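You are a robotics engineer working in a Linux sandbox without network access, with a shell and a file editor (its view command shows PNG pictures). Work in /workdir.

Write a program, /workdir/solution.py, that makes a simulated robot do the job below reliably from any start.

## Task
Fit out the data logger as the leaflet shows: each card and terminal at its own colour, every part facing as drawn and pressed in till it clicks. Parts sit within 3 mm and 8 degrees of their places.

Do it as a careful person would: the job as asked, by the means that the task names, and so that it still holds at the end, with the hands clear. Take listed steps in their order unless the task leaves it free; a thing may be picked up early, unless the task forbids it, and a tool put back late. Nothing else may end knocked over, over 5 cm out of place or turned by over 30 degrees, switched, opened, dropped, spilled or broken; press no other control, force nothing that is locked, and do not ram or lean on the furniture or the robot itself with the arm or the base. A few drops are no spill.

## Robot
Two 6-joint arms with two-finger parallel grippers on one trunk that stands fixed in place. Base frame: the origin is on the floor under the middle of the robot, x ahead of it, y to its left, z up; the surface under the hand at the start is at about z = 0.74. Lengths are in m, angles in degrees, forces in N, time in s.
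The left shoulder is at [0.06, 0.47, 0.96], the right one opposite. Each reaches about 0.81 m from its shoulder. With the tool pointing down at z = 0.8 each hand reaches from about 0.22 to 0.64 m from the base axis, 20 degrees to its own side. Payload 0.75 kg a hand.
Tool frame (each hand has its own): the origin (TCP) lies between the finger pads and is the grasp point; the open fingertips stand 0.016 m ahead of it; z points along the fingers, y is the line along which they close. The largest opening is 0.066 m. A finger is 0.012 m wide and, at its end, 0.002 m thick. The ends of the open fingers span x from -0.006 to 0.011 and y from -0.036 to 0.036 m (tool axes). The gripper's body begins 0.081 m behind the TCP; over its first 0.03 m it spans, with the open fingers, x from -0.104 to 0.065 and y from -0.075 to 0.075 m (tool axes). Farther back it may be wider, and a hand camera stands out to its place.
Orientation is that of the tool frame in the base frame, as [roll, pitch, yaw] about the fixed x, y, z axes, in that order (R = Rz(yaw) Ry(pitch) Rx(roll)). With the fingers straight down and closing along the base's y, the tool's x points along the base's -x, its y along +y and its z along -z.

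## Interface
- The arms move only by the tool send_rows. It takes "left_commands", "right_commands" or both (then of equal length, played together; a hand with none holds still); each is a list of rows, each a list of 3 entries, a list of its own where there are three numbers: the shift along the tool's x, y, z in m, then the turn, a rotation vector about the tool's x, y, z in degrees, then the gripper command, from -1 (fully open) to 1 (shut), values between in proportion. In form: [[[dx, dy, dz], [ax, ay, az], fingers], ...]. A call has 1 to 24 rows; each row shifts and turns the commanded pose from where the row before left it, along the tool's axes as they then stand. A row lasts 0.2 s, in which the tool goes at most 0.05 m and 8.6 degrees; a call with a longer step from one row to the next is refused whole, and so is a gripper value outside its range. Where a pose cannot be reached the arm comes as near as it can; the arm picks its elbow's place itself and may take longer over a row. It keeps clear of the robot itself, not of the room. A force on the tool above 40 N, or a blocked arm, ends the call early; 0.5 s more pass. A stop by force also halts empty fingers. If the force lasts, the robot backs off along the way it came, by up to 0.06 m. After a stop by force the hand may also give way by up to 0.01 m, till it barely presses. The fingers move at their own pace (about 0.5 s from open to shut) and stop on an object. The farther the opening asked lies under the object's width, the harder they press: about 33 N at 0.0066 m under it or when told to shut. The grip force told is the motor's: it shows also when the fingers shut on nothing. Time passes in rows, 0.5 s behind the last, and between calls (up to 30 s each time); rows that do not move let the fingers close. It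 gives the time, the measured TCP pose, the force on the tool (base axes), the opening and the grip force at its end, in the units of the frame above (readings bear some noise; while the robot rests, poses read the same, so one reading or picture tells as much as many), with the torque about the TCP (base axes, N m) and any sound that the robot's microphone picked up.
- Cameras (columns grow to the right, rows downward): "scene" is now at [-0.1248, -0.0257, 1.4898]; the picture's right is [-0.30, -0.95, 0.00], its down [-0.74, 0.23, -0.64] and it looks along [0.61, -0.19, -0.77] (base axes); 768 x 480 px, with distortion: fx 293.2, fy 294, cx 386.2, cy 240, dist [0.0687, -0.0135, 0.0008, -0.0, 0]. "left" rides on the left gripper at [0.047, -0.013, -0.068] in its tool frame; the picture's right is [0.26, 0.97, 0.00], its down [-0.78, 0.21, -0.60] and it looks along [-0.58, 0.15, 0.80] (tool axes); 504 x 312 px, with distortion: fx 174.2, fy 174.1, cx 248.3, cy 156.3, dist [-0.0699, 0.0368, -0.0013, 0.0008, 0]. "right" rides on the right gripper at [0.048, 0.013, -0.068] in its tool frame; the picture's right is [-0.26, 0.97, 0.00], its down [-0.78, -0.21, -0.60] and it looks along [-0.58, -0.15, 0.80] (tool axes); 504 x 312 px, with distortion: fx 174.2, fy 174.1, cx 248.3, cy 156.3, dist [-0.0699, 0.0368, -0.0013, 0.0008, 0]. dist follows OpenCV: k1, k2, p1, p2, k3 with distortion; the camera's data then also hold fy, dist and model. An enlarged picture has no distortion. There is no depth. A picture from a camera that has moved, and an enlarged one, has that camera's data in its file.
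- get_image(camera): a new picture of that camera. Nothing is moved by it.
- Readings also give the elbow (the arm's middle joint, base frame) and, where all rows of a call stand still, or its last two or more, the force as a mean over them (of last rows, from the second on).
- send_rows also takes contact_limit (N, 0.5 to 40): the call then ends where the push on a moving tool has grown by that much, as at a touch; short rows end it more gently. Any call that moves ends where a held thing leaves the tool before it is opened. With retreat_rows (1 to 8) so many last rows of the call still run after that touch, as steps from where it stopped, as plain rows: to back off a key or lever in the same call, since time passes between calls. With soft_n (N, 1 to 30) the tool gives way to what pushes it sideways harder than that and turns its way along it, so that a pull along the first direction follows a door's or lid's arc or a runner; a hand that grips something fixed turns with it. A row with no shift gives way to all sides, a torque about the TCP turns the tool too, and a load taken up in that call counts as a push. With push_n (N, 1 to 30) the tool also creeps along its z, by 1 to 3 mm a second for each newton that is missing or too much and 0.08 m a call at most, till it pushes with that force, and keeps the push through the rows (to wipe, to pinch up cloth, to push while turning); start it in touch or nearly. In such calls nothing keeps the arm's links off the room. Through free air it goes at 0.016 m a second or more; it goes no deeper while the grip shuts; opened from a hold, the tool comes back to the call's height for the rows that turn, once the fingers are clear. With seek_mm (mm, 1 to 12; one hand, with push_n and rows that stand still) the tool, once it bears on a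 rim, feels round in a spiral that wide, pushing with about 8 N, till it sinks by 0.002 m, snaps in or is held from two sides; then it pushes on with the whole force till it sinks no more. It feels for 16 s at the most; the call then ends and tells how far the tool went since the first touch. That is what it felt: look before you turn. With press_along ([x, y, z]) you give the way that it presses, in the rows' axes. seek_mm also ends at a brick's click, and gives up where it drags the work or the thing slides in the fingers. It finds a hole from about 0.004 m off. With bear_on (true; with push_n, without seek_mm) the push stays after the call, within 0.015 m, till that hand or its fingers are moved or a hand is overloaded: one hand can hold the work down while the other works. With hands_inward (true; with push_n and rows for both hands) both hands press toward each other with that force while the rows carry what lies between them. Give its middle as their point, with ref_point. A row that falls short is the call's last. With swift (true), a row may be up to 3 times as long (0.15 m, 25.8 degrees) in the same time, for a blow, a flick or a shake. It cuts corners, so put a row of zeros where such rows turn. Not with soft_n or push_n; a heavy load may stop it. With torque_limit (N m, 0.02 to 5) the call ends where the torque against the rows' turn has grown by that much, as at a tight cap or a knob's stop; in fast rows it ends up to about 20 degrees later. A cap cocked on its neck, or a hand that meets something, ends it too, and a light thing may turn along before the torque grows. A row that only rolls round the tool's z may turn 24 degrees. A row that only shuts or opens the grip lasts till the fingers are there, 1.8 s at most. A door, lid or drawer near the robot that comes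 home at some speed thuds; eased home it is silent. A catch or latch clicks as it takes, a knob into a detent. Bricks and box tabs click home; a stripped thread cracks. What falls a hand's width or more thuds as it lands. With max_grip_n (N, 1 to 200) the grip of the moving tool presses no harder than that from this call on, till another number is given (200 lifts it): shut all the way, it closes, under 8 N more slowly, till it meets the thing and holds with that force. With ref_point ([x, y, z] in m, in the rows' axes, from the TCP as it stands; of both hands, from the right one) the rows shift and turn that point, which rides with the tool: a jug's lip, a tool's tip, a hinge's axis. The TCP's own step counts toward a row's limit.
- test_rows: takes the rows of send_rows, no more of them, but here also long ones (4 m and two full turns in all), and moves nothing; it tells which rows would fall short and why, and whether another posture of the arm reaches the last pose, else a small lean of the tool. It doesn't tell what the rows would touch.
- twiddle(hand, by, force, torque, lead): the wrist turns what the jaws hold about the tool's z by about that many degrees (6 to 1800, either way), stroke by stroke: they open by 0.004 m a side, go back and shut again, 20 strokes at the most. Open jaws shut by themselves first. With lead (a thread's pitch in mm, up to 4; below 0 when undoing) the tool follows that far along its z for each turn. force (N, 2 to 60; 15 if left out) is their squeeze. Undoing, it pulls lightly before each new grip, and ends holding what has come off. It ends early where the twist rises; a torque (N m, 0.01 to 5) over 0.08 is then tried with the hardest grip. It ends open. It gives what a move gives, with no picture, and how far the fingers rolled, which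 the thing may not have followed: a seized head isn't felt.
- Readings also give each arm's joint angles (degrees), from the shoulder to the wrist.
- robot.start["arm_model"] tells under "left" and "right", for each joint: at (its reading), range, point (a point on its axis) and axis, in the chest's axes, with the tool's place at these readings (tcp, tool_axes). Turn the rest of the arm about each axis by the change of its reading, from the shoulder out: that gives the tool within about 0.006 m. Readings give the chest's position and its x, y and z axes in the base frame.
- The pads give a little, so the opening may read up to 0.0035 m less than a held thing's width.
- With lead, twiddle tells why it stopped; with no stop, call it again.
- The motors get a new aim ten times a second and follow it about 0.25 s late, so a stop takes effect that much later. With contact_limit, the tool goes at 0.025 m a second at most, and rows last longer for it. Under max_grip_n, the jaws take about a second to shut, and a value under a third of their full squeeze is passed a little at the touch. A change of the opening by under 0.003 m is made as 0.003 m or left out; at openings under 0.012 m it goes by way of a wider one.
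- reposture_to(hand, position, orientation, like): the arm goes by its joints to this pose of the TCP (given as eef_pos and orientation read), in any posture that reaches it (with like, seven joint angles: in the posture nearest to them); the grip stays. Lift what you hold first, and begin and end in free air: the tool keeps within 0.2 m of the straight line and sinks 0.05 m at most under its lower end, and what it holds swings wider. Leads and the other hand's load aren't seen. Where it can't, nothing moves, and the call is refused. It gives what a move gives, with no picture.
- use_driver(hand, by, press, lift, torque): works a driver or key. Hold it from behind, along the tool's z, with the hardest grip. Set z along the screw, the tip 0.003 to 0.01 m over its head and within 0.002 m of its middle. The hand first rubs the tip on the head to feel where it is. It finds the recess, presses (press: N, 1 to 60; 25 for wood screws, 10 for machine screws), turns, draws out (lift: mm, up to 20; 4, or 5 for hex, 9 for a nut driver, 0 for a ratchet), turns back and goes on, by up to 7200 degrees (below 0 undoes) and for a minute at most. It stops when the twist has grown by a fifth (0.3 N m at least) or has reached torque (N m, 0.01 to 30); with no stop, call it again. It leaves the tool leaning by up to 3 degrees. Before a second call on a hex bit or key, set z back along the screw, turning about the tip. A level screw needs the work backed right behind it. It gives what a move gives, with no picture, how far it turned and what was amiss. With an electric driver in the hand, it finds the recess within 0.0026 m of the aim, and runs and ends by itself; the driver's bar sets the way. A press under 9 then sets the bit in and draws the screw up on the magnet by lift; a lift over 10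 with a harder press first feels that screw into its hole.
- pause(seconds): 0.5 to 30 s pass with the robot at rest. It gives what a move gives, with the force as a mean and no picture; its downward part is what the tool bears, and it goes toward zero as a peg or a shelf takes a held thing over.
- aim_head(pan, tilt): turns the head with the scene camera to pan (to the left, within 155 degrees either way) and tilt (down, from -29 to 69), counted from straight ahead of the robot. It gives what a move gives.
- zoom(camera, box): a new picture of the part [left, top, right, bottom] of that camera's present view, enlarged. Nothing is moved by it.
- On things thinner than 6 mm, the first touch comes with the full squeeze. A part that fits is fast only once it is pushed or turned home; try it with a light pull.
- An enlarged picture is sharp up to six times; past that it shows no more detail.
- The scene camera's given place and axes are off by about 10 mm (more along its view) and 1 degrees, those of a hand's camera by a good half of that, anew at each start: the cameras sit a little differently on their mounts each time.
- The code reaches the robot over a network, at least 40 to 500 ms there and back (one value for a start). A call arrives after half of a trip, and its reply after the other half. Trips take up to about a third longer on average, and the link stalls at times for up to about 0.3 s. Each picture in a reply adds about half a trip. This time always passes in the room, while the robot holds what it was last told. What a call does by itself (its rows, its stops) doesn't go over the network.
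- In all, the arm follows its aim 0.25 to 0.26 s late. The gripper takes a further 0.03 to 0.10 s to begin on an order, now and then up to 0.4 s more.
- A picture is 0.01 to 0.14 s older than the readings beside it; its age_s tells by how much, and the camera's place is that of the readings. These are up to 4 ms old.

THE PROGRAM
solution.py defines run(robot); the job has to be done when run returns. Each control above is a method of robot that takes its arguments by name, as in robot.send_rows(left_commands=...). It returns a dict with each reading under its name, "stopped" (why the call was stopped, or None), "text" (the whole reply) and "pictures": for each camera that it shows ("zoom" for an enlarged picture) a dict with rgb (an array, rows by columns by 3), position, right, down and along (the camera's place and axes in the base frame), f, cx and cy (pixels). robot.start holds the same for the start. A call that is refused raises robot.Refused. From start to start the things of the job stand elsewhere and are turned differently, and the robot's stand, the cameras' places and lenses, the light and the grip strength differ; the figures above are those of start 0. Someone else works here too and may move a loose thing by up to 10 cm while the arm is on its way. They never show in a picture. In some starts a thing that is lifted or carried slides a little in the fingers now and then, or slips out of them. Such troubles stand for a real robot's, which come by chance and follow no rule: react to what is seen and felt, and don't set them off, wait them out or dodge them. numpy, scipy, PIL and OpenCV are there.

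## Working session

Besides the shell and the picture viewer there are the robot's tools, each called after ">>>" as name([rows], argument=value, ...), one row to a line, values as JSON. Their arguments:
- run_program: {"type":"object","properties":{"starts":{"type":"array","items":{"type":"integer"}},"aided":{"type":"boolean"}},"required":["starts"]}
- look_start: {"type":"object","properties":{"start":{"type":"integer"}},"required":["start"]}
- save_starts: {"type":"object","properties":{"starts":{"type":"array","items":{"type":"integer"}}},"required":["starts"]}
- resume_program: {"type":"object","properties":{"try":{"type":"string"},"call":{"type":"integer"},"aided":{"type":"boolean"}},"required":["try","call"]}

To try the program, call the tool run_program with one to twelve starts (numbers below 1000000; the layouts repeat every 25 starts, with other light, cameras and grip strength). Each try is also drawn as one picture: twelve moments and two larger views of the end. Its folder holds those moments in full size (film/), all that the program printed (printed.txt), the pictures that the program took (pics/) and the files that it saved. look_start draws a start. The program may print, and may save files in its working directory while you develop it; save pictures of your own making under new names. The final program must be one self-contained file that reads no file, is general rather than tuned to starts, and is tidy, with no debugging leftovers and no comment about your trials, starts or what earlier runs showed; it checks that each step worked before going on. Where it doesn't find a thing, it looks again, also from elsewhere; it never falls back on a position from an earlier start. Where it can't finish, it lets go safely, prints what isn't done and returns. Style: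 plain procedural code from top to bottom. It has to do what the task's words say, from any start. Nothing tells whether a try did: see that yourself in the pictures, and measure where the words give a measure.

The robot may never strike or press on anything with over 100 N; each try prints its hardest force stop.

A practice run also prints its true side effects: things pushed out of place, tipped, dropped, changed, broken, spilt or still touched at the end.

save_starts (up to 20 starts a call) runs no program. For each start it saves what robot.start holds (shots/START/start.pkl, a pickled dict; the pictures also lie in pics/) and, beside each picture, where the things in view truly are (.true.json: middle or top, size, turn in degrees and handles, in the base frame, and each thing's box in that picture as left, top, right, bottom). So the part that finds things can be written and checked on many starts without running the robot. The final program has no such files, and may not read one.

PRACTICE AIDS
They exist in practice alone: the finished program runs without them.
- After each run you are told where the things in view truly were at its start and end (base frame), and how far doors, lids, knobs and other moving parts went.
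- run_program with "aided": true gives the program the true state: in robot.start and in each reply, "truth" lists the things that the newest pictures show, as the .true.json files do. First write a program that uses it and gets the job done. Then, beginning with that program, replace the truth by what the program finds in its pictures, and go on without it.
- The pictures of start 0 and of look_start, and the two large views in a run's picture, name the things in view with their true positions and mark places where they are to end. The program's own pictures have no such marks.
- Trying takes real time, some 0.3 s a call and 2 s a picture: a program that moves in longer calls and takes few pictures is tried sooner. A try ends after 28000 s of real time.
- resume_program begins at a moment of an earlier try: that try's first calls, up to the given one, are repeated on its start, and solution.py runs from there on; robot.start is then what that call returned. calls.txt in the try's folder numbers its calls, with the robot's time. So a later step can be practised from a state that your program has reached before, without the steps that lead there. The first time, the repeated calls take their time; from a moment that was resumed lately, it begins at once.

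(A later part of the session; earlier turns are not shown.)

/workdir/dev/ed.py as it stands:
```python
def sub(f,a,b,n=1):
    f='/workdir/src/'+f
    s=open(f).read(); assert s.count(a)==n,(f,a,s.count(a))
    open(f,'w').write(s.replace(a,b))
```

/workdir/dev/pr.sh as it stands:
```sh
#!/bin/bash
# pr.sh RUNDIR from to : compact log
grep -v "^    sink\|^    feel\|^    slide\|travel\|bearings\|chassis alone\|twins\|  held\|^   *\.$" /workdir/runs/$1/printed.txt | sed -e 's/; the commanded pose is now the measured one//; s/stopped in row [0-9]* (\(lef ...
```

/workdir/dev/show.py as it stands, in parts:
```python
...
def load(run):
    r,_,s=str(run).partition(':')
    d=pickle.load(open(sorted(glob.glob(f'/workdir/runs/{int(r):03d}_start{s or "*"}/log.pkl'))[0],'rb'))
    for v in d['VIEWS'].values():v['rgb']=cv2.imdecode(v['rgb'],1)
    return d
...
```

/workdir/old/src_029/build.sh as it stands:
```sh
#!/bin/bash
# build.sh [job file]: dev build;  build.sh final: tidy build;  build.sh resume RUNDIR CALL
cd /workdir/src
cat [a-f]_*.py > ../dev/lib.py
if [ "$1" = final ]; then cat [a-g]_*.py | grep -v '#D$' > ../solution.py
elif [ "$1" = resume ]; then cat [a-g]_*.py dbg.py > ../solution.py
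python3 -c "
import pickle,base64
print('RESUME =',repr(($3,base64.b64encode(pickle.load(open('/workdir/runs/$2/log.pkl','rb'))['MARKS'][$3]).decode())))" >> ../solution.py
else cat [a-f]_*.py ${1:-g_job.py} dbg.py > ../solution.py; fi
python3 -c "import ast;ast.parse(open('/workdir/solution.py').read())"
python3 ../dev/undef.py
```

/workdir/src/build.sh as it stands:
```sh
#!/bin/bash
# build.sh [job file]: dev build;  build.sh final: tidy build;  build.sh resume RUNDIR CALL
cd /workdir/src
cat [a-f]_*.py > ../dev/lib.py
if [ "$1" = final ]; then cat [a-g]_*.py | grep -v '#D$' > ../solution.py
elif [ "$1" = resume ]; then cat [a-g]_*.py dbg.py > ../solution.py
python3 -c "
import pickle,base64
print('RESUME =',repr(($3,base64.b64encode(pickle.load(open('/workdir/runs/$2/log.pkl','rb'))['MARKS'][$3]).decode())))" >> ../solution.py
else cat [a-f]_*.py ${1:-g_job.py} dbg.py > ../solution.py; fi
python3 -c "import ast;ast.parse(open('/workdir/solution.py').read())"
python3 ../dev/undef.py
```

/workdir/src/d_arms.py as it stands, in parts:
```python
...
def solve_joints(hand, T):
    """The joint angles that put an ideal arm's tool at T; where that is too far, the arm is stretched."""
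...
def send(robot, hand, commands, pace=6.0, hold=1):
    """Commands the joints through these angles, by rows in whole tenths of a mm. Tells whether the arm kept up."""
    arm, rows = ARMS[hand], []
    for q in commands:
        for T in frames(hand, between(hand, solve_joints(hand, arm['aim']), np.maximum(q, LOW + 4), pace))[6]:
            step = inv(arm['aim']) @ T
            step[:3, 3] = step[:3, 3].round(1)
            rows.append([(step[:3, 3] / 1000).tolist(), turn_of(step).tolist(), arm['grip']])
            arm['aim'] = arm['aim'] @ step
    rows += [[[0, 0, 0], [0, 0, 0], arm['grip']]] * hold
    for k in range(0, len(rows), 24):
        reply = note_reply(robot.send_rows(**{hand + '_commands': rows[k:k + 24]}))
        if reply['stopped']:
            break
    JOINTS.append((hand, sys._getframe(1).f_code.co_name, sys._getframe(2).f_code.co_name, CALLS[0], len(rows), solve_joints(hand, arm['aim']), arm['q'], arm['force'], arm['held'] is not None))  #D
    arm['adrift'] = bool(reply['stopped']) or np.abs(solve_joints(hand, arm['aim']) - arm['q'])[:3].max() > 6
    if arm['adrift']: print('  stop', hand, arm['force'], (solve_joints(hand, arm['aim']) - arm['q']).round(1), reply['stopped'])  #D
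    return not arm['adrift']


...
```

```bash
cd /workdir; cat > dev/js.py <<'E'
import sys,pickle,glob,numpy as np
np.set_printoptions(precision=2,suppress=True,linewidth=220,formatter={'float':lambda x:'%6.2f'%x})
J=pickle.load(open(glob.glob(f'/workdir/runs/{sys.argv[1]}/log.pkl')[0],'rb'))['JOINTS']
p=None
for b in J:
    if int(sys.argv[2])<=b[3]<=int(sys.argv[3]):
        if p is not None and p[0]==b[0]:
            print(b[3],b[1][:5],b[2][:5],b[4],'q',b[6][1:3],'dc',b[5]-p[5],'dq',b[6]-p[6],'lead',b[5]-b[6],'F',b[7])
    p=b
E
python3 dev/js.py 029_start13 55 105
```

```text
55 slide pick 2 q [ 36.50 101.98] dc [  0.01  -0.45   0.02   0.64  -0.02  -0.77] dq [ -0.04  -0.30   0.00   0.38  -0.07  -0.45] lead [  0.10  -2.17  -0.14  -0.37   0.11   0.09] F [  2.70  -2.80  -6.60]
56 slide pick 2 q [ 36.16 101.98] dc [ -0.01  -0.32   0.00   0.41  -0.01  -0.51] dq [  0.06  -0.33  -0.00   0.63   0.08  -0.62] lead [  0.04  -2.16  -0.13  -0.59   0.03   0.20] F [  2.50  -2.00  -5.00]
57 slide pick 2 q [ 35.36 102.18] dc [  0.00  -0.33   0.03   0.51  -0.01  -0.59] dq [ -0.05  -0.81   0.20  -0.03  -0.10  -0.04] lead [  0.09  -1.68  -0.31  -0.05   0.11  -0.35] F [  4.10  -3.00  -3.70]
58 slide pick 3 q [ 34.60 102.24] dc [ -0.01  -0.88   0.03   1.25  -0.02  -1.51] dq [ -0.02  -0.75   0.06   1.21  -0.08  -1.51] lead [  0.10  -1.80  -0.33  -0.01   0.17  -0.34] F [  3.00  -2.70  -5.00]
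59 slide pick 2 q [ 33.80 102.20] dc [ -0.00  -0.68  -0.01   1.02   0.00  -1.23] dq [  0.05  -0.80  -0.05   1.21   0.10  -1.33] lead [  0.05  -1.68  -0.29  -0.20   0.07  -0.24] F [  3.50  -3.10  -3.40]
60 relax slide 2 q [ 33.76 102.23] dc [ -0.05   0.58  -0.15   0.19  -0.07   0.26] dq [ -0.02  -0.04   0.03   0.36  -0.06  -0.20] lead [  0.02  -1.06  -0.47  -0.37   0.06   0.21] F [  1.40  -0.80  -1.80]
61 glide pick 5 q [ 31.58 102.22] dc [ -0.02  -3.01  -0.30   3.49   0.09  -3.97] dq [  0.02  -2.18  -0.01   3.27   0.02  -3.93] lead [ -0.02  -1.89  -0.76  -0.15   0.14   0.17] F [  1.50  -0.20  -4.40]
69 steer sink 3 q [ 58.33  45.00] dc [ 11.85  28.53 -58.15  31.84  21.57 -37.55] dq [ 11.96  26.74 -57.22  31.73  21.20 -37.10] lead [ -0.13  -0.11  -1.69  -0.05   0.51  -0.28] F [ -6.90   9.10  -0.20]
70 steer sink 3 q [ 59.61  43.40] dc [ -0.11   1.27  -1.35   0.76   0.45  -1.69] dq [ -0.04   1.28  -1.60   0.49   0.67  -1.40] lead [ -0.20  -0.12  -1.44   0.22   0.29  -0.56] F [ -2.80   5.40   0.50]
71 steer sink 2 q [ 60.56  41.76] dc [ -0.08   0.62  -0.85   0.69   0.37  -1.22] dq [ -0.07   0.95  -1.64   1.41   0.80  -2.21] lead [ -0.21  -0.46  -0.66  -0.50  -0.14   0.42] F [ -3.30   6.60   0.80]
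72 steer sink 2 q [ 60.57  41.77] dc [ -0.04   0.25  -0.46   0.15   0.26  -0.37] dq [ -0.01   0.01   0.02  -0.11  -0.02   0.32] lead [ -0.24  -0.22  -1.13  -0.23   0.14  -0.27] F [ -2.40   3.90   1.10]
73 steer sink 2 q [ 60.69  41.77] dc [ -0.03   0.24  -0.43   0.19   0.25  -0.51] dq [ -0.00   0.11  -0.00  -0.08  -0.03   0.00] lead [ -0.27  -0.09  -1.55   0.04   0.43  -0.78] F [ -4.30   6.00   0.60]
76 steer sink 2 q [ 61.30  41.03] dc [  0.13   0.50  -0.55   0.07   0.35  -0.19] dq [ -0.05   0.61  -0.74   0.45   0.19  -0.94] lead [ -0.08  -0.20  -1.36  -0.34   0.60  -0.03] F [ -6.60  10.60   1.60]
77 steer sink 2 q [ 61.68  40.36] dc [  0.09   0.23  -0.34  -0.08   0.40   0.19] dq [ -0.02   0.38  -0.66   0.00   0.69  -0.09] lead [  0.03  -0.36  -1.04  -0.43   0.30   0.25] F [ -5.50   8.80   1.20]
78 steer sink 2 q [ 62.15  39.58] dc [  0.11   0.08  -0.08  -0.05   0.08   0.19] dq [  0.01   0.47  -0.79   0.06   0.63  -0.07] lead [  0.13  -0.74  -0.33  -0.53  -0.25   0.51] F [ -6.30   9.40   1.10]
79 steer sink 2 q [ 62.20  39.55] dc [  0.12   0.02   0.02   0.02  -0.18   0.07] dq [  0.00   0.05  -0.02   0.02  -0.11   0.01] lead [  0.25  -0.78  -0.29  -0.53  -0.32   0.57] F [ -3.20   2.90   0.80]
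80 steer sink 2 q [ 62.36  39.23] dc [  0.12   0.03  -0.02   0.01  -0.01   0.06] dq [  0.31   0.17  -0.32   0.08   0.16  -0.02] lead [  0.06  -0.91   0.02  -0.59  -0.49   0.65] F [ -3.40   4.20   1.10]
81 steer sink 2 q [ 62.33  39.34] dc [ -0.14   0.14   0.00   0.02   0.11  -0.01] dq [  0.01  -0.03   0.11  -0.10  -0.07   0.48] lead [ -0.08  -0.75  -0.09  -0.47  -0.31   0.17] F [  1.00  -1.40  -0.20]
82 steer sink 2 q [ 62.27  39.61] dc [ -0.06   0.01   0.01   0.04   0.02  -0.24] dq [ -0.02  -0.06   0.27  -0.07  -0.29   0.05] lead [ -0.12  -0.68  -0.35  -0.36   0.00  -0.11] F [  1.00  -2.50   1.00]
83 steer sink 2 q [ 62.27  39.70] dc [ -0.05   0.01  -0.02   0.01   0.10  -0.17] dq [ -0.01  -0.00   0.09  -0.07  -0.03  -0.03] lead [ -0.15  -0.67  -0.46  -0.28   0.14  -0.25] F [  1.80  -3.40   1.00]
84 steer sink 2 q [ 62.33  39.75] dc [ -0.04   0.02  -0.04   0.03   0.07  -0.10] dq [ -0.01   0.06   0.05  -0.10   0.04   0.06] lead [ -0.18  -0.71  -0.55  -0.16   0.17  -0.42] F [  0.10  -0.30   1.30]
85 steer feel 2 q [ 62.43  39.59] dc [ -0.05   0.15   0.01  -0.00  -0.21   0.06] dq [  0.00   0.11  -0.15   0.01   0.11   0.02] lead [ -0.23  -0.66  -0.39  -0.17  -0.15  -0.38] F [  0.30   0.30   1.30]
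86 steer feel 2 q [ 62.57  39.70] dc [ -0.04   0.15  -0.00   0.02  -0.11   0.01] dq [ -0.11   0.14   0.10   0.18  -0.15  -0.38] lead [ -0.16  -0.65  -0.49  -0.33  -0.11   0.01] F [ -5.20   9.00   1.50]
87 steer feel 2 q [ 62.67  39.55] dc [  0.10   0.22  -0.02  -0.15  -0.16   0.38] dq [  0.00   0.10  -0.14  -0.05   0.01   0.31] lead [ -0.07  -0.53  -0.37  -0.43  -0.29   0.08] F [ -2.60   2.60   0.80]
88 steer feel 2 q [ 62.73  39.52] dc [  0.02   0.19   0.00  -0.12  -0.11   0.18] dq [ -0.01   0.06  -0.03  -0.08  -0.10   0.24] lead [ -0.03  -0.40  -0.34  -0.47  -0.30   0.01] F [ -0.40   0.30   2.10]
89 steer feel 2 q [ 62.69  39.68] dc [  0.03   0.18  -0.02  -0.06  -0.03   0.02] dq [  0.02  -0.04   0.16  -0.19  -0.13   0.03] lead [ -0.01  -0.18  -0.52  -0.34  -0.21   0.00] F [ -3.30   3.00   3.80]
90 steer feel 2 q [ 62.86  39.63] dc [  0.02   0.16  -0.02   0.01  -0.02   0.06] dq [  0.06   0.17  -0.05  -0.23  -0.15   0.55] lead [ -0.05  -0.19  -0.49  -0.09  -0.08  -0.49] F [  1.40  -1.10   2.40]
91 steer feel 2 q [ 62.98  39.51] dc [ -0.05   0.13   0.01   0.10   0.15  -0.18] dq [  0.07   0.12  -0.12  -0.17   0.04  -0.21] lead [ -0.17  -0.18  -0.36   0.18   0.04  -0.46] F [ -3.50   4.50   4.70]
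92 steer feel 2 q [ 62.88  39.65] dc [ -0.06   0.00  -0.05   0.25   0.20  -0.20] dq [ -0.00  -0.10   0.14   0.07  -0.10  -0.37] lead [ -0.23  -0.08  -0.55   0.37   0.33  -0.29] F [ -2.30   2.80   5.30]
93 steer feel 2 q [ 62.99  39.42] dc [ -0.03  -0.01  -0.02   0.20   0.19   0.05] dq [  0.01   0.11  -0.23   0.05   0.15  -0.04] lead [ -0.26  -0.20  -0.34   0.53   0.37  -0.20] F [ -1.20   0.60   5.10]
94 steer feel 2 q [ 62.91  39.59] dc [ -0.02   0.00  -0.06   0.23   0.22  -0.01] dq [ -0.02  -0.08   0.16  -0.03  -0.08   0.12] lead [ -0.26  -0.11  -0.57   0.78   0.66  -0.34] F [  5.30  -8.40   6.60]
95 steer feel 2 q [ 63.00  39.23] dc [ -0.02  -0.01   0.00   0.19   0.10   0.01] dq [ -0.04   0.10  -0.36   0.38   0.34  -0.02] lead [ -0.25  -0.22  -0.21   0.58   0.42  -0.30] F [ -3.20   5.10   4.90]
96 steer feel 2 q [ 62.89  39.45] dc [ -0.05  -0.01   0.01   0.08  -0.14  -0.16] dq [ -0.02  -0.11   0.22  -0.03  -0.18   0.08] lead [ -0.27  -0.12  -0.41   0.69   0.46  -0.54] F [ -3.40   4.60   5.40]
97 steer feel 2 q [ 62.94  39.24] dc [ -0.04   0.00  -0.01   0.06   0.21  -0.17] dq [ -0.00   0.05  -0.21   0.28   0.17  -0.40] lead [ -0.31  -0.17  -0.22   0.47   0.50  -0.31] F [  0.40  -1.90   4.60]
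98 steer feel 2 q [ 62.94  39.24] dc [  0.03  -0.00   0.01   0.01   0.25  -0.04] dq [  0.00   0.00   0.00   0.00   0.00   0.00] lead [ -0.28  -0.17  -0.21   0.48   0.75  -0.35] F [  0.70  -1.30   4.70]
99 steer feel 2 q [ 62.98  39.16] dc [  0.14   0.01  -0.00  -0.02   0.25   0.03] dq [  0.02   0.04  -0.08   0.00   0.12   0.04] lead [ -0.16  -0.20  -0.13   0.46   0.88  -0.36] F [  5.30  -8.70   5.50]
100 steer feel 2 q [ 62.98  39.16] dc [  0.06   0.04   0.03  -0.10  -0.17   0.09] dq [  0.00   0.00   0.00   0.00   0.00   0.00] lead [ -0.11  -0.16  -0.10   0.36   0.71  -0.27] F [  0.70  -1.10   6.20]
101 steer feel 2 q [ 62.89  39.35] dc [ -0.13   0.14  -0.15  -0.07  -0.19  -0.03] dq [ -0.01  -0.09   0.19  -0.03  -0.15   0.01] lead [ -0.22   0.07  -0.44   0.32   0.67  -0.32] F [ -2.70   5.80   5.70]
102 steer feel 2 q [ 62.98  39.17] dc [ -0.12   0.03   0.02  -0.06  -0.10  -0.02] dq [  0.03   0.09  -0.18   0.01   0.17  -0.05] lead [ -0.38   0.01  -0.24   0.24   0.40  -0.29] F [ -0.30  -0.80   5.00]
103 steer feel 2 q [ 63.10  38.86] dc [ -0.05   0.00   0.00   0.05   0.32  -0.10] dq [  0.07   0.12  -0.31   0.10   0.50  -0.21] lead [ -0.50  -0.11   0.07   0.19   0.21  -0.18] F [ -3.50   5.50   3.60]
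104 steer feel 2 q [ 63.07  38.93] dc [ -0.09   0.16   0.01  -0.01  -0.15   0.05] dq [ -0.01  -0.03   0.07  -0.02  -0.02   0.03] lead [ -0.59   0.08   0.01   0.20   0.08  -0.17] F [ -3.90   5.40   6.40]
```

```bash
cd /workdir/src; PYTHONPATH=../dev python3 - <<'E'
from ed import sub
sub('d_arms.py',"arm['force'], arm['held'] is not None))  #D","arm['force'], arm['held'] is not None, reply[hand + '_torque'], reply[hand + '_joint angles'], reply['t'], rows))  #D")
sub('d_arms.py',"""    arm['adrift'] = bool(reply['stopped']) or np.abs(solve_joints(hand, arm['aim']) - arm['q'])[:3].max() > 6
""","""    arm['adrift'] = bool(reply['stopped']) or np.abs(solve_joints(hand, arm['aim']) - arm['q'])[:3].max() > 6
""")
E
./build.sh
```

```text
unused globals ['make_card', 'make_terminal']
```

>>> run_program(starts=[19,20,21,22,23,24,13])

```text
start 19: the program ran to its end; ended at 1731 s after 1138 calls; force stops 0; side effects: none; picture: runs/031_start19/film.png
truly, at the start (base frame, m): power card middle [0.543, 0.187, 0.785], turned -90.0 degrees; processor card middle [0.543, 0.267, 0.785], turned -90.0 degrees; input card middle [0.543, 0.147, 0.785], turned -90.0 degrees; memory card middle [0.543, 0.227, 0.785], turned -90.0 degrees; card retainer middle [0.555, -0.19, 0.753], turned 71.0 degrees; radio module middle [0.406, 0.13, 0.757], turned 180.0 degrees; two way terminal middle [0.502, -0.2, 0.754], turned 130.0 degrees; three way terminal middle [0.428, -0.168, 0.754], turned 41.0 degrees; four way terminal middle [0.425, -0.241, 0.754], turned -144.0 degrees; logger chassis middle [0.543, 0.005, 0.793], turned -90.0 degrees; logger assembly jig middle [0.535, 0.005, 0.755], turned -90.0 degrees; red work t-shirt middle [0.527, -0.462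, 0.784], its own corners (two of the hem, then the upper outer ends) [[0.433, -0.47, 0.743], [0.537, -0.444, 0.742], [0.446, -0.587, 0.752], [0.459, -0.403, 0.741]], the middle of its top edge [0.636, -0.494, 0.744], 12% lying open
truly, at the end (base frame, m): power card middle [0.564, 0.066, 0.807], turned -91.0 degrees; processor card middle [0.564, 0.037, 0.807], turned -90.0 degrees; input card middle [0.565, 0.009, 0.807], turned -90.0 degrees; memory card middle [0.564, -0.019, 0.807], turned -90.0 degrees; card retainer middle [0.589, 0.024, 0.836], turned 90.0 degrees; radio module middle [0.572, -0.072, 0.795], turned -90.0 degrees; two way terminal middle [0.495, 0.066, 0.782], turned -90.0 degrees; three way terminal middle [0.495, 0.022, 0.782], turned -90.0 degrees; four way terminal middle [0.494, -0.03, 0.782], turned -90.0 degrees; red work t-shirt middle [0.527, -0.462, 0.784], its own corners (two of the hem, then the upper outer ends) [[0.433, -0.47, 0.743], [0.537, -0.444, 0.742], [0.446, -0.587, 0.752], [0.459, -0.403, 0.741]], the middle of its top edge [0.636, -0.494, 0.744], 12% lying open
                                                                                                                                                                                                                                                                                                                                                                                                                                                                                                                                                                                                                                                                                                                                                                                                                                                                                                                                                                                                                                                                                                                                                                                                                                                                                                              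                                                                                                                                                                                                                                                                                                                                                                                                                                                                                                                                                                                                                                                                                                                                                                                                                                                                                                                                                                                                                                                                                                                                                                                                                                        .
cpu 153 pictures 200 calls 1138 not done []

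start 20: the program ran to its end; ended at 1254 s after 834 calls; force stops 0; side effects: none; picture: runs/031_start20/film.png
truly, at the start (base frame, m): power card middle [0.543, 0.187, 0.785], turned -90.0 degrees; processor card middle [0.543, 0.267, 0.785], turned -90.0 degrees; input card middle [0.543, 0.147, 0.785], turned -90.0 degrees; memory card middle [0.543, 0.227, 0.785], turned -90.0 degrees; card retainer middle [0.657, -0.15, 0.752], turned 100.0 degrees; radio module middle [0.544, -0.279, 0.76], turned -42.0 degrees; two way terminal middle [0.307, -0.077, 0.746], turned -13.0 degrees; three way terminal middle [0.364, -0.116, 0.746], turned 131.0 degrees; four way terminal middle [0.416, -0.245, 0.754], turned 23.0 degrees; logger chassis middle [0.543, 0.005, 0.793], turned -90.0 degrees; logger assembly jig middle [0.535, 0.005, 0.755], turned -90.0 degrees
truly, at the end (base frame, m): power card middle [0.564, 0.066, 0.808], turned -90.0 degrees; processor card middle [0.564, 0.038, 0.807], turned -90.0 degrees; input card middle [0.564, 0.01, 0.807], turned -90.0 degrees; memory card middle [0.564, -0.018, 0.807], turned -89.0 degrees; card retainer middle [0.672, -0.148, 0.747], turned 87.0 degrees; radio module middle [0.544, -0.28, 0.76], turned -42.0 degrees; two way terminal middle [0.307, -0.077, 0.746], turned -13.0 degrees; three way terminal middle [0.364, -0.116, 0.746], turned 131.0 degrees; four way terminal middle [0.416, -0.245, 0.754], turned 23.0 degrees; red work t-shirt middle [0.527, -0.462, 0.784], its own corners (two of the hem, then the upper outer ends) [[0.433, -0.47, 0.743], [0.537, -0.444, 0.742], [0.446, -0.587, 0.752], [0.459, -0.403, 0.741]], the middle of its top edge [0.636, -0.494, 0.744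], 12% lying open
                                                                                                                                                                                                                                                                                                                                                                                                                                                                                                                                                                                                                                                                                                                                                                                                                                                                                                                                                                                                                                                                                                                                                                                                                                                                                                                                                                                                                                                                                                                                                                                                                                                                                                                                                                                                                                                                                                                                                                                                                                                                                                                                                                                                                                                                                                                                                                                                                                                         .
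cpu 604 pictures 344 calls 834 not done ['card retainer', 'radio module', 'two way terminal', 'three way terminal', 'four way terminal']

start 21: the program ran to its end; ended at 1554 s after 1163 calls; force stops 0; side effects: none; picture: runs/031_start21/film.png
truly, at the start (base frame, m): power card middle [0.543, 0.187, 0.785], turned -90.0 degrees; processor card middle [0.543, 0.267, 0.785], turned -90.0 degrees; input card middle [0.543, 0.147, 0.785], turned -90.0 degrees; memory card middle [0.543, 0.227, 0.785], turned -90.0 degrees; card retainer middle [0.598, -0.186, 0.753], turned 77.0 degrees; radio module middle [0.627, -0.303, 0.758], turned -90.0 degrees; two way terminal middle [0.337, -0.169, 0.746], turned 172.0 degrees; three way terminal middle [0.418, -0.098, 0.754], turned -142.0 degrees; four way terminal middle [0.342, -0.258, 0.746], turned -122.0 degrees; logger chassis middle [0.543, 0.005, 0.793], turned -90.0 degrees; yellow bench cloth middle [0.738, 0.695, 0.764], its own corners [[0.802, 0.723, 0.742], [0.807, 0.635, 0.761], [0.679, 0.621, 0.754], [0.803, 0.806, 0.741]], 17% lying open; logger assembly jig middle [0.535, 0.005, 0.755], turned -90.0 degrees
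truly, at the end (base frame, m): power card middle [0.564, 0.066, 0.807], turned -90.0 degrees; processor card middle [0.564, 0.037, 0.807], turned -90.0 degrees; input card middle [0.564, 0.009, 0.807], turned -90.0 degrees; memory card middle [0.565, -0.018, 0.807], turned -90.0 degrees; card retainer middle [0.589, 0.024, 0.836], turned 90.0 degrees; radio module middle [0.573, -0.072, 0.795], turned -90.0 degrees; two way terminal middle [0.495, 0.066, 0.782], turned -90.0 degrees; three way terminal middle [0.495, 0.022, 0.782], turned -90.0 degrees; four way terminal middle [0.495, -0.03, 0.782], turned -90.0 degrees; red work t-shirt middle [0.527, -0.462, 0.784], its own corners (two of the hem, then the upper outer ends) [[0.433, -0.47, 0.743], [0.537, -0.444, 0.742], [0.446, -0.587, 0.752], [0.459, -0.403, 0.741]], the middle of its top edge [0.636, -0.494, 0.744], 12% lying open
                                                                                                                                                                                                                                                                                                                                                                                                                                                                                                                                                                                                                                                                                                                                                                                                                                                                                                                                                                                                                                                                                                                                                                                                                                                                                                                                                                                                                                                                                                                                                       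                                                                                                                                                                                                                                                                                                                                                                                                                                                                                                                                                                                                                                                                                                                                                                                                                                                                                                                                                                                               .
cpu 161 pictures 192 calls 1163 not done []

start 22: the program ran to its end; ended at 1363 s after 1042 calls; force stops 0; side effects: none; picture: runs/031_start22/film.png
truly, at the start (base frame, m): power card middle [0.543, 0.187, 0.785], turned -90.0 degrees; processor card middle [0.543, 0.267, 0.785], turned -90.0 degrees; input card middle [0.543, 0.147, 0.785], turned -90.0 degrees; memory card middle [0.543, 0.227, 0.785], turned -90.0 degrees; card retainer middle [0.557, -0.222, 0.753], turned -117.0 degrees; radio module middle [0.66, -0.1, 0.76], turned -75.0 degrees; two way terminal middle [0.451, -0.17, 0.754], turned -170.0 degrees; three way terminal middle [0.417, -0.126, 0.754], turned 35.0 degrees; four way terminal middle [0.422, -0.291, 0.754], turned -101.0 degrees; logger chassis middle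 [0.543, 0.005, 0.793], turned -90.0 degrees; logger assembly jig middle [0.535, 0.005, 0.755], turned -90.0 degrees
truly, at the end (base frame, m): power card middle [0.565, 0.065, 0.807], turned -90.0 degrees; processor card middle [0.565, 0.037, 0.807], turned -90.0 degrees; input card middle [0.565, 0.009, 0.807], turned -90.0 degrees; memory card middle [0.565, -0.018, 0.807], turned -90.0 degrees; card retainer middle [0.589, 0.024, 0.836], turned -90.0 degrees; radio module middle [0.573, -0.072, 0.795], turned -90.0 degrees; two way terminal middle [0.495, 0.066, 0.782], turned -90.0 degrees; three way terminal middle [0.495, 0.022, 0.782], turned -90.0 degrees; four way terminal middle [0.495, -0.03, 0.782], turned -90.0 degrees; red work t-shirt middle [0.527, -0.462, 0.784], its own corners (two of the hem, then the upper outer ends) [[0.433, -0.47, 0.743], [0.537, -0.444, 0.742], [0.446, -0.587, 0.752], [0.459, -0.403, 0.741]], the middle of its top edge [0.636, -0.494, 0.744], 12% lying open
                                                                                                                                                                                                                                                                                                                                                                                                                                                                                                                                                                                                                                                                                                                                                                                                                                                                                                                                                                                                                                                                                                                                                                                                                                                                                                                                                                                                                                 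                                                                                                                                                                                                                                                                                                                                                                                                                                                                                                                                                                                                                                                                                                                                                                                                                                                                                                                                                                                                                                                                                                                     .
cpu 198 pictures 190 calls 1042 not done []

start 23: the program ran to its end; ended at 1236 s after 1027 calls; force stops 0; side effects: none; picture: runs/031_start23/film.png
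truly, at the start (base frame, m): power card middle [0.543, 0.187, 0.785], turned -90.0 degrees; processor card middle [0.543, 0.267, 0.785], turned -90.0 degrees; input card middle [0.543, 0.147, 0.785], turned -90.0 degrees; memory card middle [0.543, 0.227, 0.785], turned -90.0 degrees; card retainer middle [0.618, -0.268, 0.753], turned -65.0 degrees; radio module middle [0.446, 0.136, 0.76], turned 174.0 degrees; two way terminal middle [0.449, -0.212, 0.754], turned -57.0 degrees; three way terminal middle [0.416, -0.128, 0.754], turned -33.0 degrees; four way terminal middle [0.495, -0.274, 0.754], turned 16.0 degrees; red work t-shirt middle [0.527, -0.462, 0.784], its own corners (two of the hem, then the upper outer ends) [[0.434, -0.47, 0.743], [0.537, -0.444, 0.742], [0.446, -0.587, 0.752], [0.459, -0.403, 0.741]], the middle of its top edge [0.636, -0.493, 0.744], 12% lying open
truly, at the end (base frame, m): power card middle [0.564, 0.066, 0.807], turned -90.0 degrees; processor card middle [0.565, 0.038, 0.807], turned -90.0 degrees; input card middle [0.564, 0.01, 0.807], turned -90.0 degrees; memory card middle [0.564, -0.018, 0.807], turned -90.0 degrees; card retainer middle [0.588, 0.024, 0.836], turned 90.0 degrees; radio module middle [0.572, -0.072, 0.795], turned -89.0 degrees; two way terminal middle [0.494, 0.066, 0.782], turned -89.0 degrees; three way terminal middle [0.494, 0.022, 0.782], turned -90.0 degrees; four way terminal middle [0.494, -0.03, 0.782], turned -90.0 degrees; red work t-shirt middle [0.527, -0.462, 0.784], its own corners (two of the hem, then the upper outer ends) [[0.434, -0.47, 0.743], [0.537, -0.444, 0.742], [0.446, -0.587, 0.752], [0.459, -0.403, 0.741]], the middle of its top edge [0.636, -0.493, 0.744], 12%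 lying open
                                                                                                                                                                                                                                                                                                                                                                                                                                                                                                                                                                                                                                                                                                                                                                                                                                                                                                                                                                                                                                                                                                                                                                                                                                                                                                                                                                                                                                                                                                                                                                                                                                                                                                                                                                                                                                                                                                                                                                                                                                                                                                                                                                                                                                                                                                                                                                                                                                                                                    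                                                                  .
cpu 139 pictures 178 calls 1027 not done []

start 24: the program ran to its end; ended at 1798 s after 1468 calls; force stops 0; side effects: none; picture: runs/031_start24/film.png
truly, at the start (base frame, m): power card middle [0.543, 0.137, 0.785], turned -90.0 degrees; processor card middle [0.543, 0.217, 0.785], turned -90.0 degrees; input card middle [0.543, 0.097, 0.785], turned -90.0 degrees; memory card middle [0.543, 0.177, 0.785], turned -90.0 degrees; card retainer middle [0.638, -0.298, 0.753], turned -96.0 degrees; radio module middle [0.566, -0.27, 0.76], turned 164.0 degrees; two way terminal middle [0.417, -0.241, 0.754], turned 99.0 degrees; three way terminal middle [0.432, -0.159, 0.754], turned 173.0 degrees; four way terminal middle [0.448, -0.327, 0.754], turned -123.0 degrees; logger chassis middle [0.543, -0.045, 0.793], turned -90.0 degrees; logger assembly jig middle [0.535, -0.045, 0.755], turned -90.0 degrees; red work t-shirt middle [0.527, -0.512, 0.784], its own corners (two of the hem, then the upper outer ends) [[0.433, -0.52, 0.743], [0.537, -0.494, 0.742], [0.446, -0.637, 0.752], [0.459, -0.453, 0.741]], the middle of its top edge [0.636, -0.544, 0.744], 12% lying open
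truly, at the end (base frame, m): power card middle [0.565, 0.018, 0.807], turned -90.0 degrees; processor card middle [0.565, -0.01, 0.807], turned -90.0 degrees; input card middle [0.565, -0.037, 0.807], turned -90.0 degrees; memory card middle [0.565, -0.065, 0.808], turned -90.0 degrees; card retainer middle [0.589, -0.024, 0.836], turned -90.0 degrees; radio module middle [0.573, -0.12, 0.795], turned -90.0 degrees; two way terminal middle [0.495, 0.018, 0.782], turned -90.0 degrees; three way terminal middle [0.495, -0.026, 0.782], turned -90.0 degrees; four way terminal middle [0.495, -0.078, 0.782], turned -90.0 degrees; red work t-shirt middle [0.527, -0.512, 0.784], its own corners (two of the hem, then the upper outer ends) [[0.433, -0.52, 0.743], [0.537, -0.494, 0.742], [0.446, -0.637, 0.752], [0.459, -0.453, 0.741]], the middle of its top edge [0.636, -0.544, 0.744], 12% lying open
                                                                                                                                                                                                                                                                                                                                                                                                                                                                                                                                                                                                                                                                                                                                                                                                                                                                                                                                                                                                                                                                                                                                                                                                                                                                                                                                                                                                                                                                                                                                                   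                                                                                                                                                                                                                                                                                                                                                                                                                                                                                                                                                                                                                                                                                                                                                                                                                                                                                                                                                                                                   .
cpu 204 pictures 258 calls 1468 not done []

start 13: the program ran to its end; ended at 1990 s after 1225 calls; force stops 0; side effects: none; picture: runs/031_start13/film.png
truly, at the start (base frame, m): power card middle [0.543, 0.137, 0.785], turned -90.0 degrees; processor card middle [0.543, 0.217, 0.785], turned -90.0 degrees; input card middle [0.543, 0.097, 0.785], turned -90.0 degrees; memory card middle [0.543, 0.177, 0.785], turned -90.0 degrees; card retainer middle [0.605, -0.329, 0.753], turned 145.0 degrees; radio module middle [0.532, -0.254, 0.76], turned 96.0 degrees; two way terminal middle [0.454, -0.301, 0.754], turned 88.0 degrees; three way terminal middle [0.345, -0.167, 0.746], turned 143.0 degrees; four way terminal middle [0.415, -0.354, 0.75], turned 176.0 degrees; red work t-shirt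 middle [0.527, -0.512, 0.784], its own corners (two of the hem, then the upper outer ends) [[0.433, -0.52, 0.743], [0.537, -0.494, 0.742], [0.446, -0.637, 0.752], [0.459, -0.453, 0.741]], the middle of its top edge [0.636, -0.544, 0.744], 12% lying open; yellow bench cloth middle [0.738, 0.645, 0.764], its own corners [[0.802, 0.673, 0.742], [0.807, 0.585, 0.761], [0.679, 0.571, 0.754], [0.803, 0.756, 0.741]], 17% lying open; logger chassis middle [0.543, -0.045, 0.793], turned -90.0 degrees; logger assembly jig middle [0.535, -0.045, 0.755], turned -90.0 degrees
truly, at the end (base frame, m): power card middle [0.565, 0.015, 0.807], turned -90.0 degrees; processor card middle [0.565, -0.013, 0.807], turned -90.0 degrees; input card middle [0.565, -0.04, 0.807], turned -89.0 degrees; memory card middle [0.565, -0.069, 0.807], turned -90.0 degrees; card retainer middle [0.589, -0.026, 0.836], turned -90.0 degrees; radio module middle [0.573, -0.122, 0.795], turned -90.0 degrees; two way terminal middle [0.495, 0.016, 0.782], turned -89.0 degrees; three way terminal middle [0.495, -0.028, 0.782], turned -90.0 degrees; four way terminal middle [0.495, -0.08, 0.782], turned -90.0 degrees; red work t-shirt middle [0.527, -0.512, 0.784], its own corners (two of the hem, then the upper outer ends) [[0.433, -0.52, 0.743], [0.537, -0.494, 0.742], [0.446, -0.637, 0.752], [0.459, -0.453, 0.741]], the middle of its top edge [0.636, -0.544, 0.744], 12% lying open
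                                                                                                                                                                                                                                                                                                                                                                                                                                                                                                                                                                                                                                                                                                                                                                                                                                                                                                                                                                                                                                                                                                                                                                                                                                                                                                                                                                                                                                                                                                                                                                                                                                                                                                                                                                                                                                                                                                                                                                                                                                                                                                                                                                                                                                                                                                                                                                                                                                                                                                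                                                      .
cpu 193 pictures 222 calls 1225 not done []
```

```bash
cd /workdir; dev/pr.sh 031_start20 | grep -v "misfit\|slid\|glid\|sunk" | cut -c1-170 | head -120
```

```text
 mount left [0.8 -5.6 3.3] [0.91 0.91 0.91]
 mount right [-0.5 2.5 2.3] [0.88 0.88 0.88]
 [0] [1] chassis [550.7 -11.7 749.5] [-0.2 -0.1 -0.6] 0.6
 [2] scores memory card [0.63]
 found memory card 0.63 [549.2 212.3 795.3] [0. -0. -1.] True inf
 scores two way terminal [0.83 0.64 0.82]
 found two way terminal 0.83 [312.6 -90.2 746.4] [59. -76. 59.] False 0.0
 scores power card [0.7 0.71]
 found power card 0.71 [547.9 171.9 796.1] [-0. 0. -1.] True inf
 scores three way terminal [0.68 0.42 0.75]
 found three way terminal 0.77 [369.4 -129.5 746.2] [-104. -38. -104.] False 0.0
 scores input card [0.68 0.68]
 found input card 0.68 [546.8 131.8 796.7] [0. 0. -1.] True inf
 scores radio module [0.76 0.47 0.36 0.47 0.45 0.27 0.32 0.39]
 found radio module 0.76 [558. -300.4 760.3] [-80. -48. 49.] False inf
 scores processor card [0.73]
 found processor card 0.73 [549.1 252.1 795.7] [-0. -0. -1.] True inf
 scores card retainer [0.33 0.29 0.34 0.31 0.08 0.06 0.17 0.03 0.32 0.17 0.28 0.24 0.04 0.19]
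 scores four way terminal [0.72 0.46]
 found four way terminal 0.73 [419.8 -258.9 754.2] [85. -56. 87.] False 11.9
== memory card
-- call 36 cpu 62
 [97] [98] scores memory card [0.63]
 found memory card 0.63 [549.8 212.5 794.6] [0. -0. -1.] True inf
 plan memory card 6.3 2.0 (0, 0) home
 left tips [-18. 0. 62.] closing [0. -1. 0.] along [0.81 -0.01 -0.59] [0.81 -0.01 -0.59] x up 0.81
 [101] seen [-2.5 -0.4 3.8 0.2 0.6 0.1] [0.66] 0.68
 at grip [0.3 -0. 0.4] [0.7 0.5 0.7]
 gripped 12.9 of 14
 heard snap
== input card
-- call 123 cpu 67
 [115] [116] scores input card [0.68]
 found input card 0.68 [546.6 131.6 797.1] [0. -0. -1.] True inf
 plan input card 3.4 1.1 (0, 0) home
 left tips [-8. 0. 62.] closing [0. -1. 0.] along [0.74 -0.01 -0.67] [0.74 -0.01 -0.67] x up 0.74
 [119] seen [0.6 0.5 0.2 -0.2 0. 0.2] [0.67] 0.65
 at grip [-0.2 -0.2 -0.2] [0.2 0.3 0.]
 gripped 12.9 of 14
 heard snap
== processor card
-- call 230 cpu 75
 [148] [149] scores processor card [0.75]
 found processor card 0.75 [549.6 251.9 795.5] [-0. -0. -1.] True inf
 plan processor card 3.1 1.2 (0, 0) home
 left tips [-8. 0. 62.] closing [0. -1. 0.] along [0.74 -0.01 -0.67] [0.74 -0.01 -0.67] x up 0.74
 [152] seen [-1.2 0.4 2.2 -0.1 0.2 0.] [0.69] 0.67
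 at grip [-0.3 0. 0.3] [-0. 0.6 0.8]
 gripped 12.9 of 14
 heard snap
== power card
-- call 313 cpu 81
 [167] [168] scores power card [0.68]
 found power card 0.68 [548.1 171.5 796.2] [-0. 0. -1.] True inf
 plan power card 3.0 1.1 (0, 0) home
 left tips [-8. 0. 62.] closing [0. -1. 0.] along [0.74 -0.01 -0.67] [0.74 -0.01 -0.67] x up 0.74
 [171] seen [-0.7 0.5 0.7 0.1 0.1 0.1] [0.7] 0.7
 at grip [-0. -0.6 0.8] [0.8 0.7 0.4]
 gripped 12.9 of 14
 heard snap
== card retainer
-- call 438 cpu 88
 [193] [194] scores card retainer [0.3 0.31 0.18 0.4 0.2 0.11 0.11 0.1 0.63 0.14]
 found card retainer 0.69 [666.5 -166.6 750.9] [-31. 2. -169.] False inf
 plan card retainer 24.3 12.2 (-42, -10) [340. 150. 740.]
 right tips [0. 20. 5.] closing [1. 0. -0.] along [-0.36 0.58 -0.72] [0. 0.59 -0.81] x up -0.59
 [217] seen [-1.7 1. 0.3 -0.5 -0.1 -0.3] [0.6] 0.63
 at grip [-0.2 -0.6 -0.5] [-0.2 0.3 0.1]
 width 0.0
-- call 464 cpu 121
 [218] [219] scores card retainer [0.34]
 scores card retainer [0.05 0.2 0.21 0.13 0.08 0.04 0.03 0.15 0.09 0.09 0.03 0.04 0.03 0.07]
 [250] scores card retainer [0.06 0.05 0.33 0.05 0.35 0.04 0.05 0.06 0. 0.37 0.03 0.62 0.14]
 found card retainer 0.62 [674.3 -163.5 747.4] [125. -4. 125.] False inf
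 plan card retainer inf inf (0, 0) home
-- call 487 cpu 171
 [278] [279] scores card retainer [0.21]
 scores card retainer [0.23 0.04 0.32 0.23 0.07 0.19 0.03 0.1 0.3 0.04 0.09 0.3 0.04 0.05]
 [312] scores card retainer [0.29 0.05 0.07 0.16 0.19 0.38 0.37 0.06 0.04 0.13 0.11 0. 0. 0.03]
 [343] scores card retainer [0.32 0.06 0.38 0.33 0.35 0. 0. 0. 0. 0. 0. 0.3 0.26 0.]
 [374] scores card retainer [0. 0. 0. 0. 0. 0. 0. 0. 0.23 0.26 0. 0. 0. 0.]
 scores card retainer [0. 0. 0. 0. 0. 0.11 0.08 0. 0. 0. 0. 0. 0. 0.23]
 [431] scores card retainer [0.04 0. 0. 0.09 0. 0.13 0.04 0.14 0.14 0.29 0.09 0. 0. 0.]
 [460] scores card retainer [0.23 0.24 0.14 0.15 0.26 0.22 0.35 0.23 0.29 0.32 0.01 0. 0.17 0.34]
 [491] scores card retainer [0.08 0.04 0.03 0.14 0.19 0.13 0.35 0.31 0.2 0.05 0.28 0. 0.35 0.04]
== card retainer
-- call 602 cpu 321
 [521] [522] scores card retainer [0.21 0.15 0.24 0.05 0.04 0.2 0.12 0.17 0.1 0.03 0.03 0.28 0.1 0.04]
 [551] scores card retainer [0.31 0.27 0.36 0.32 0.04 0.08 0.22 0.39 0.37 0.04 0.04 0. 0.08 0.4]
 [582] scores card retainer [0.3 0.29 0.39 0. 0.04 0.34 0. 0. 0. 0. 0. 0.02 0.3 0.]
 [613] scores card retainer [0. 0. 0. 0. 0. 0. 0. 0. 0. 0. 0.21 0. 0.15 0.]
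 scores card retainer [0. 0.04 0. 0. 0. 0. 0.05 0.06 0. 0. 0. 0. 0. 0.]
 [670] scores card retainer [0. 0. 0.01 0.01 0. 0. 0.04 0.16 0.26 0. 0.18 0. 0.12 0.]
 [699] scores card retainer [0.23 0.22 0.17 0.28 0.35 0.26 0.25 0.3 0.16 0.15 0.34 0.06 0. 0.22]
 found card retainer 0.43 [421.7 -9.3 753.6] [0. -12. -1.] False inf
 plan card retainer 5.7 2.2 (0, 0) home
 left tips [0. 40. 5.] closing [-1. 0. 0.] along [0.13 -0.74 -0.66] [-0.01 -0.74 -0.67] x up 0.72
 [730] seen [-6.4 1.1 -1.1 1.2 8.4 0.1] [0.46] 0.03
 at grip [0.6 -0.4 -0.1] [-0. -0.1 -0.1]
 width 0.0
-- call 720 cpu 456
 [731] [732] scores card retainer [0.22]
 scores card retainer [0.38 0.3 0.05 0.05 0.03 0.31 0.14 0.09 0.28 0.04 0.17 0.14 0.18 0.03]
 [765] scores card retainer [0.05 0.35 0.26 0.36 0.28 0.22 0.34 0.33 0.32 0.15 0.04 0.13 0. 0.05]
 [796] scores card retainer [0.25 0.25 0.37 0. 0. 0.35 0. 0. 0.36 0. 0.34 0. 0. 0.]
 [827] scores card retainer [0. 0. 0. 0. 0. 0. 0. 0. 0. 0. 0.21 0.15 0. 0.]
 scores card retainer [0.02 0. 0. 0. 0. 0.1 0. 0.09 0. 0.06 0. 0. 0. 0.]
 [884] scores card retainer [0. 0. 0. 0. 0.04 0.06 0.14 0.16 0.29 0.1 0.01 0. 0.16 0.]
 [913] scores card retainer [0.3 0.24 0. 0.2 0.14 0.18 0.34 0.33 0. 0.31 0.27 0.31 0.28 0.36]
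 [944] scores card retainer [0.12 0.3 0.07 0.07 0.25 0.12 0.36 0.17 0.3 0.31 0.21 0.37 0.27 0.03]
Not done: card retainer, radio module, two way terminal, three way terminal, four way terminal
cpu 604 pictures 344 calls 834 not done ['card retainer', 'radio module', 'two way terminal', 'three way terminal', 'four way terminal']
```

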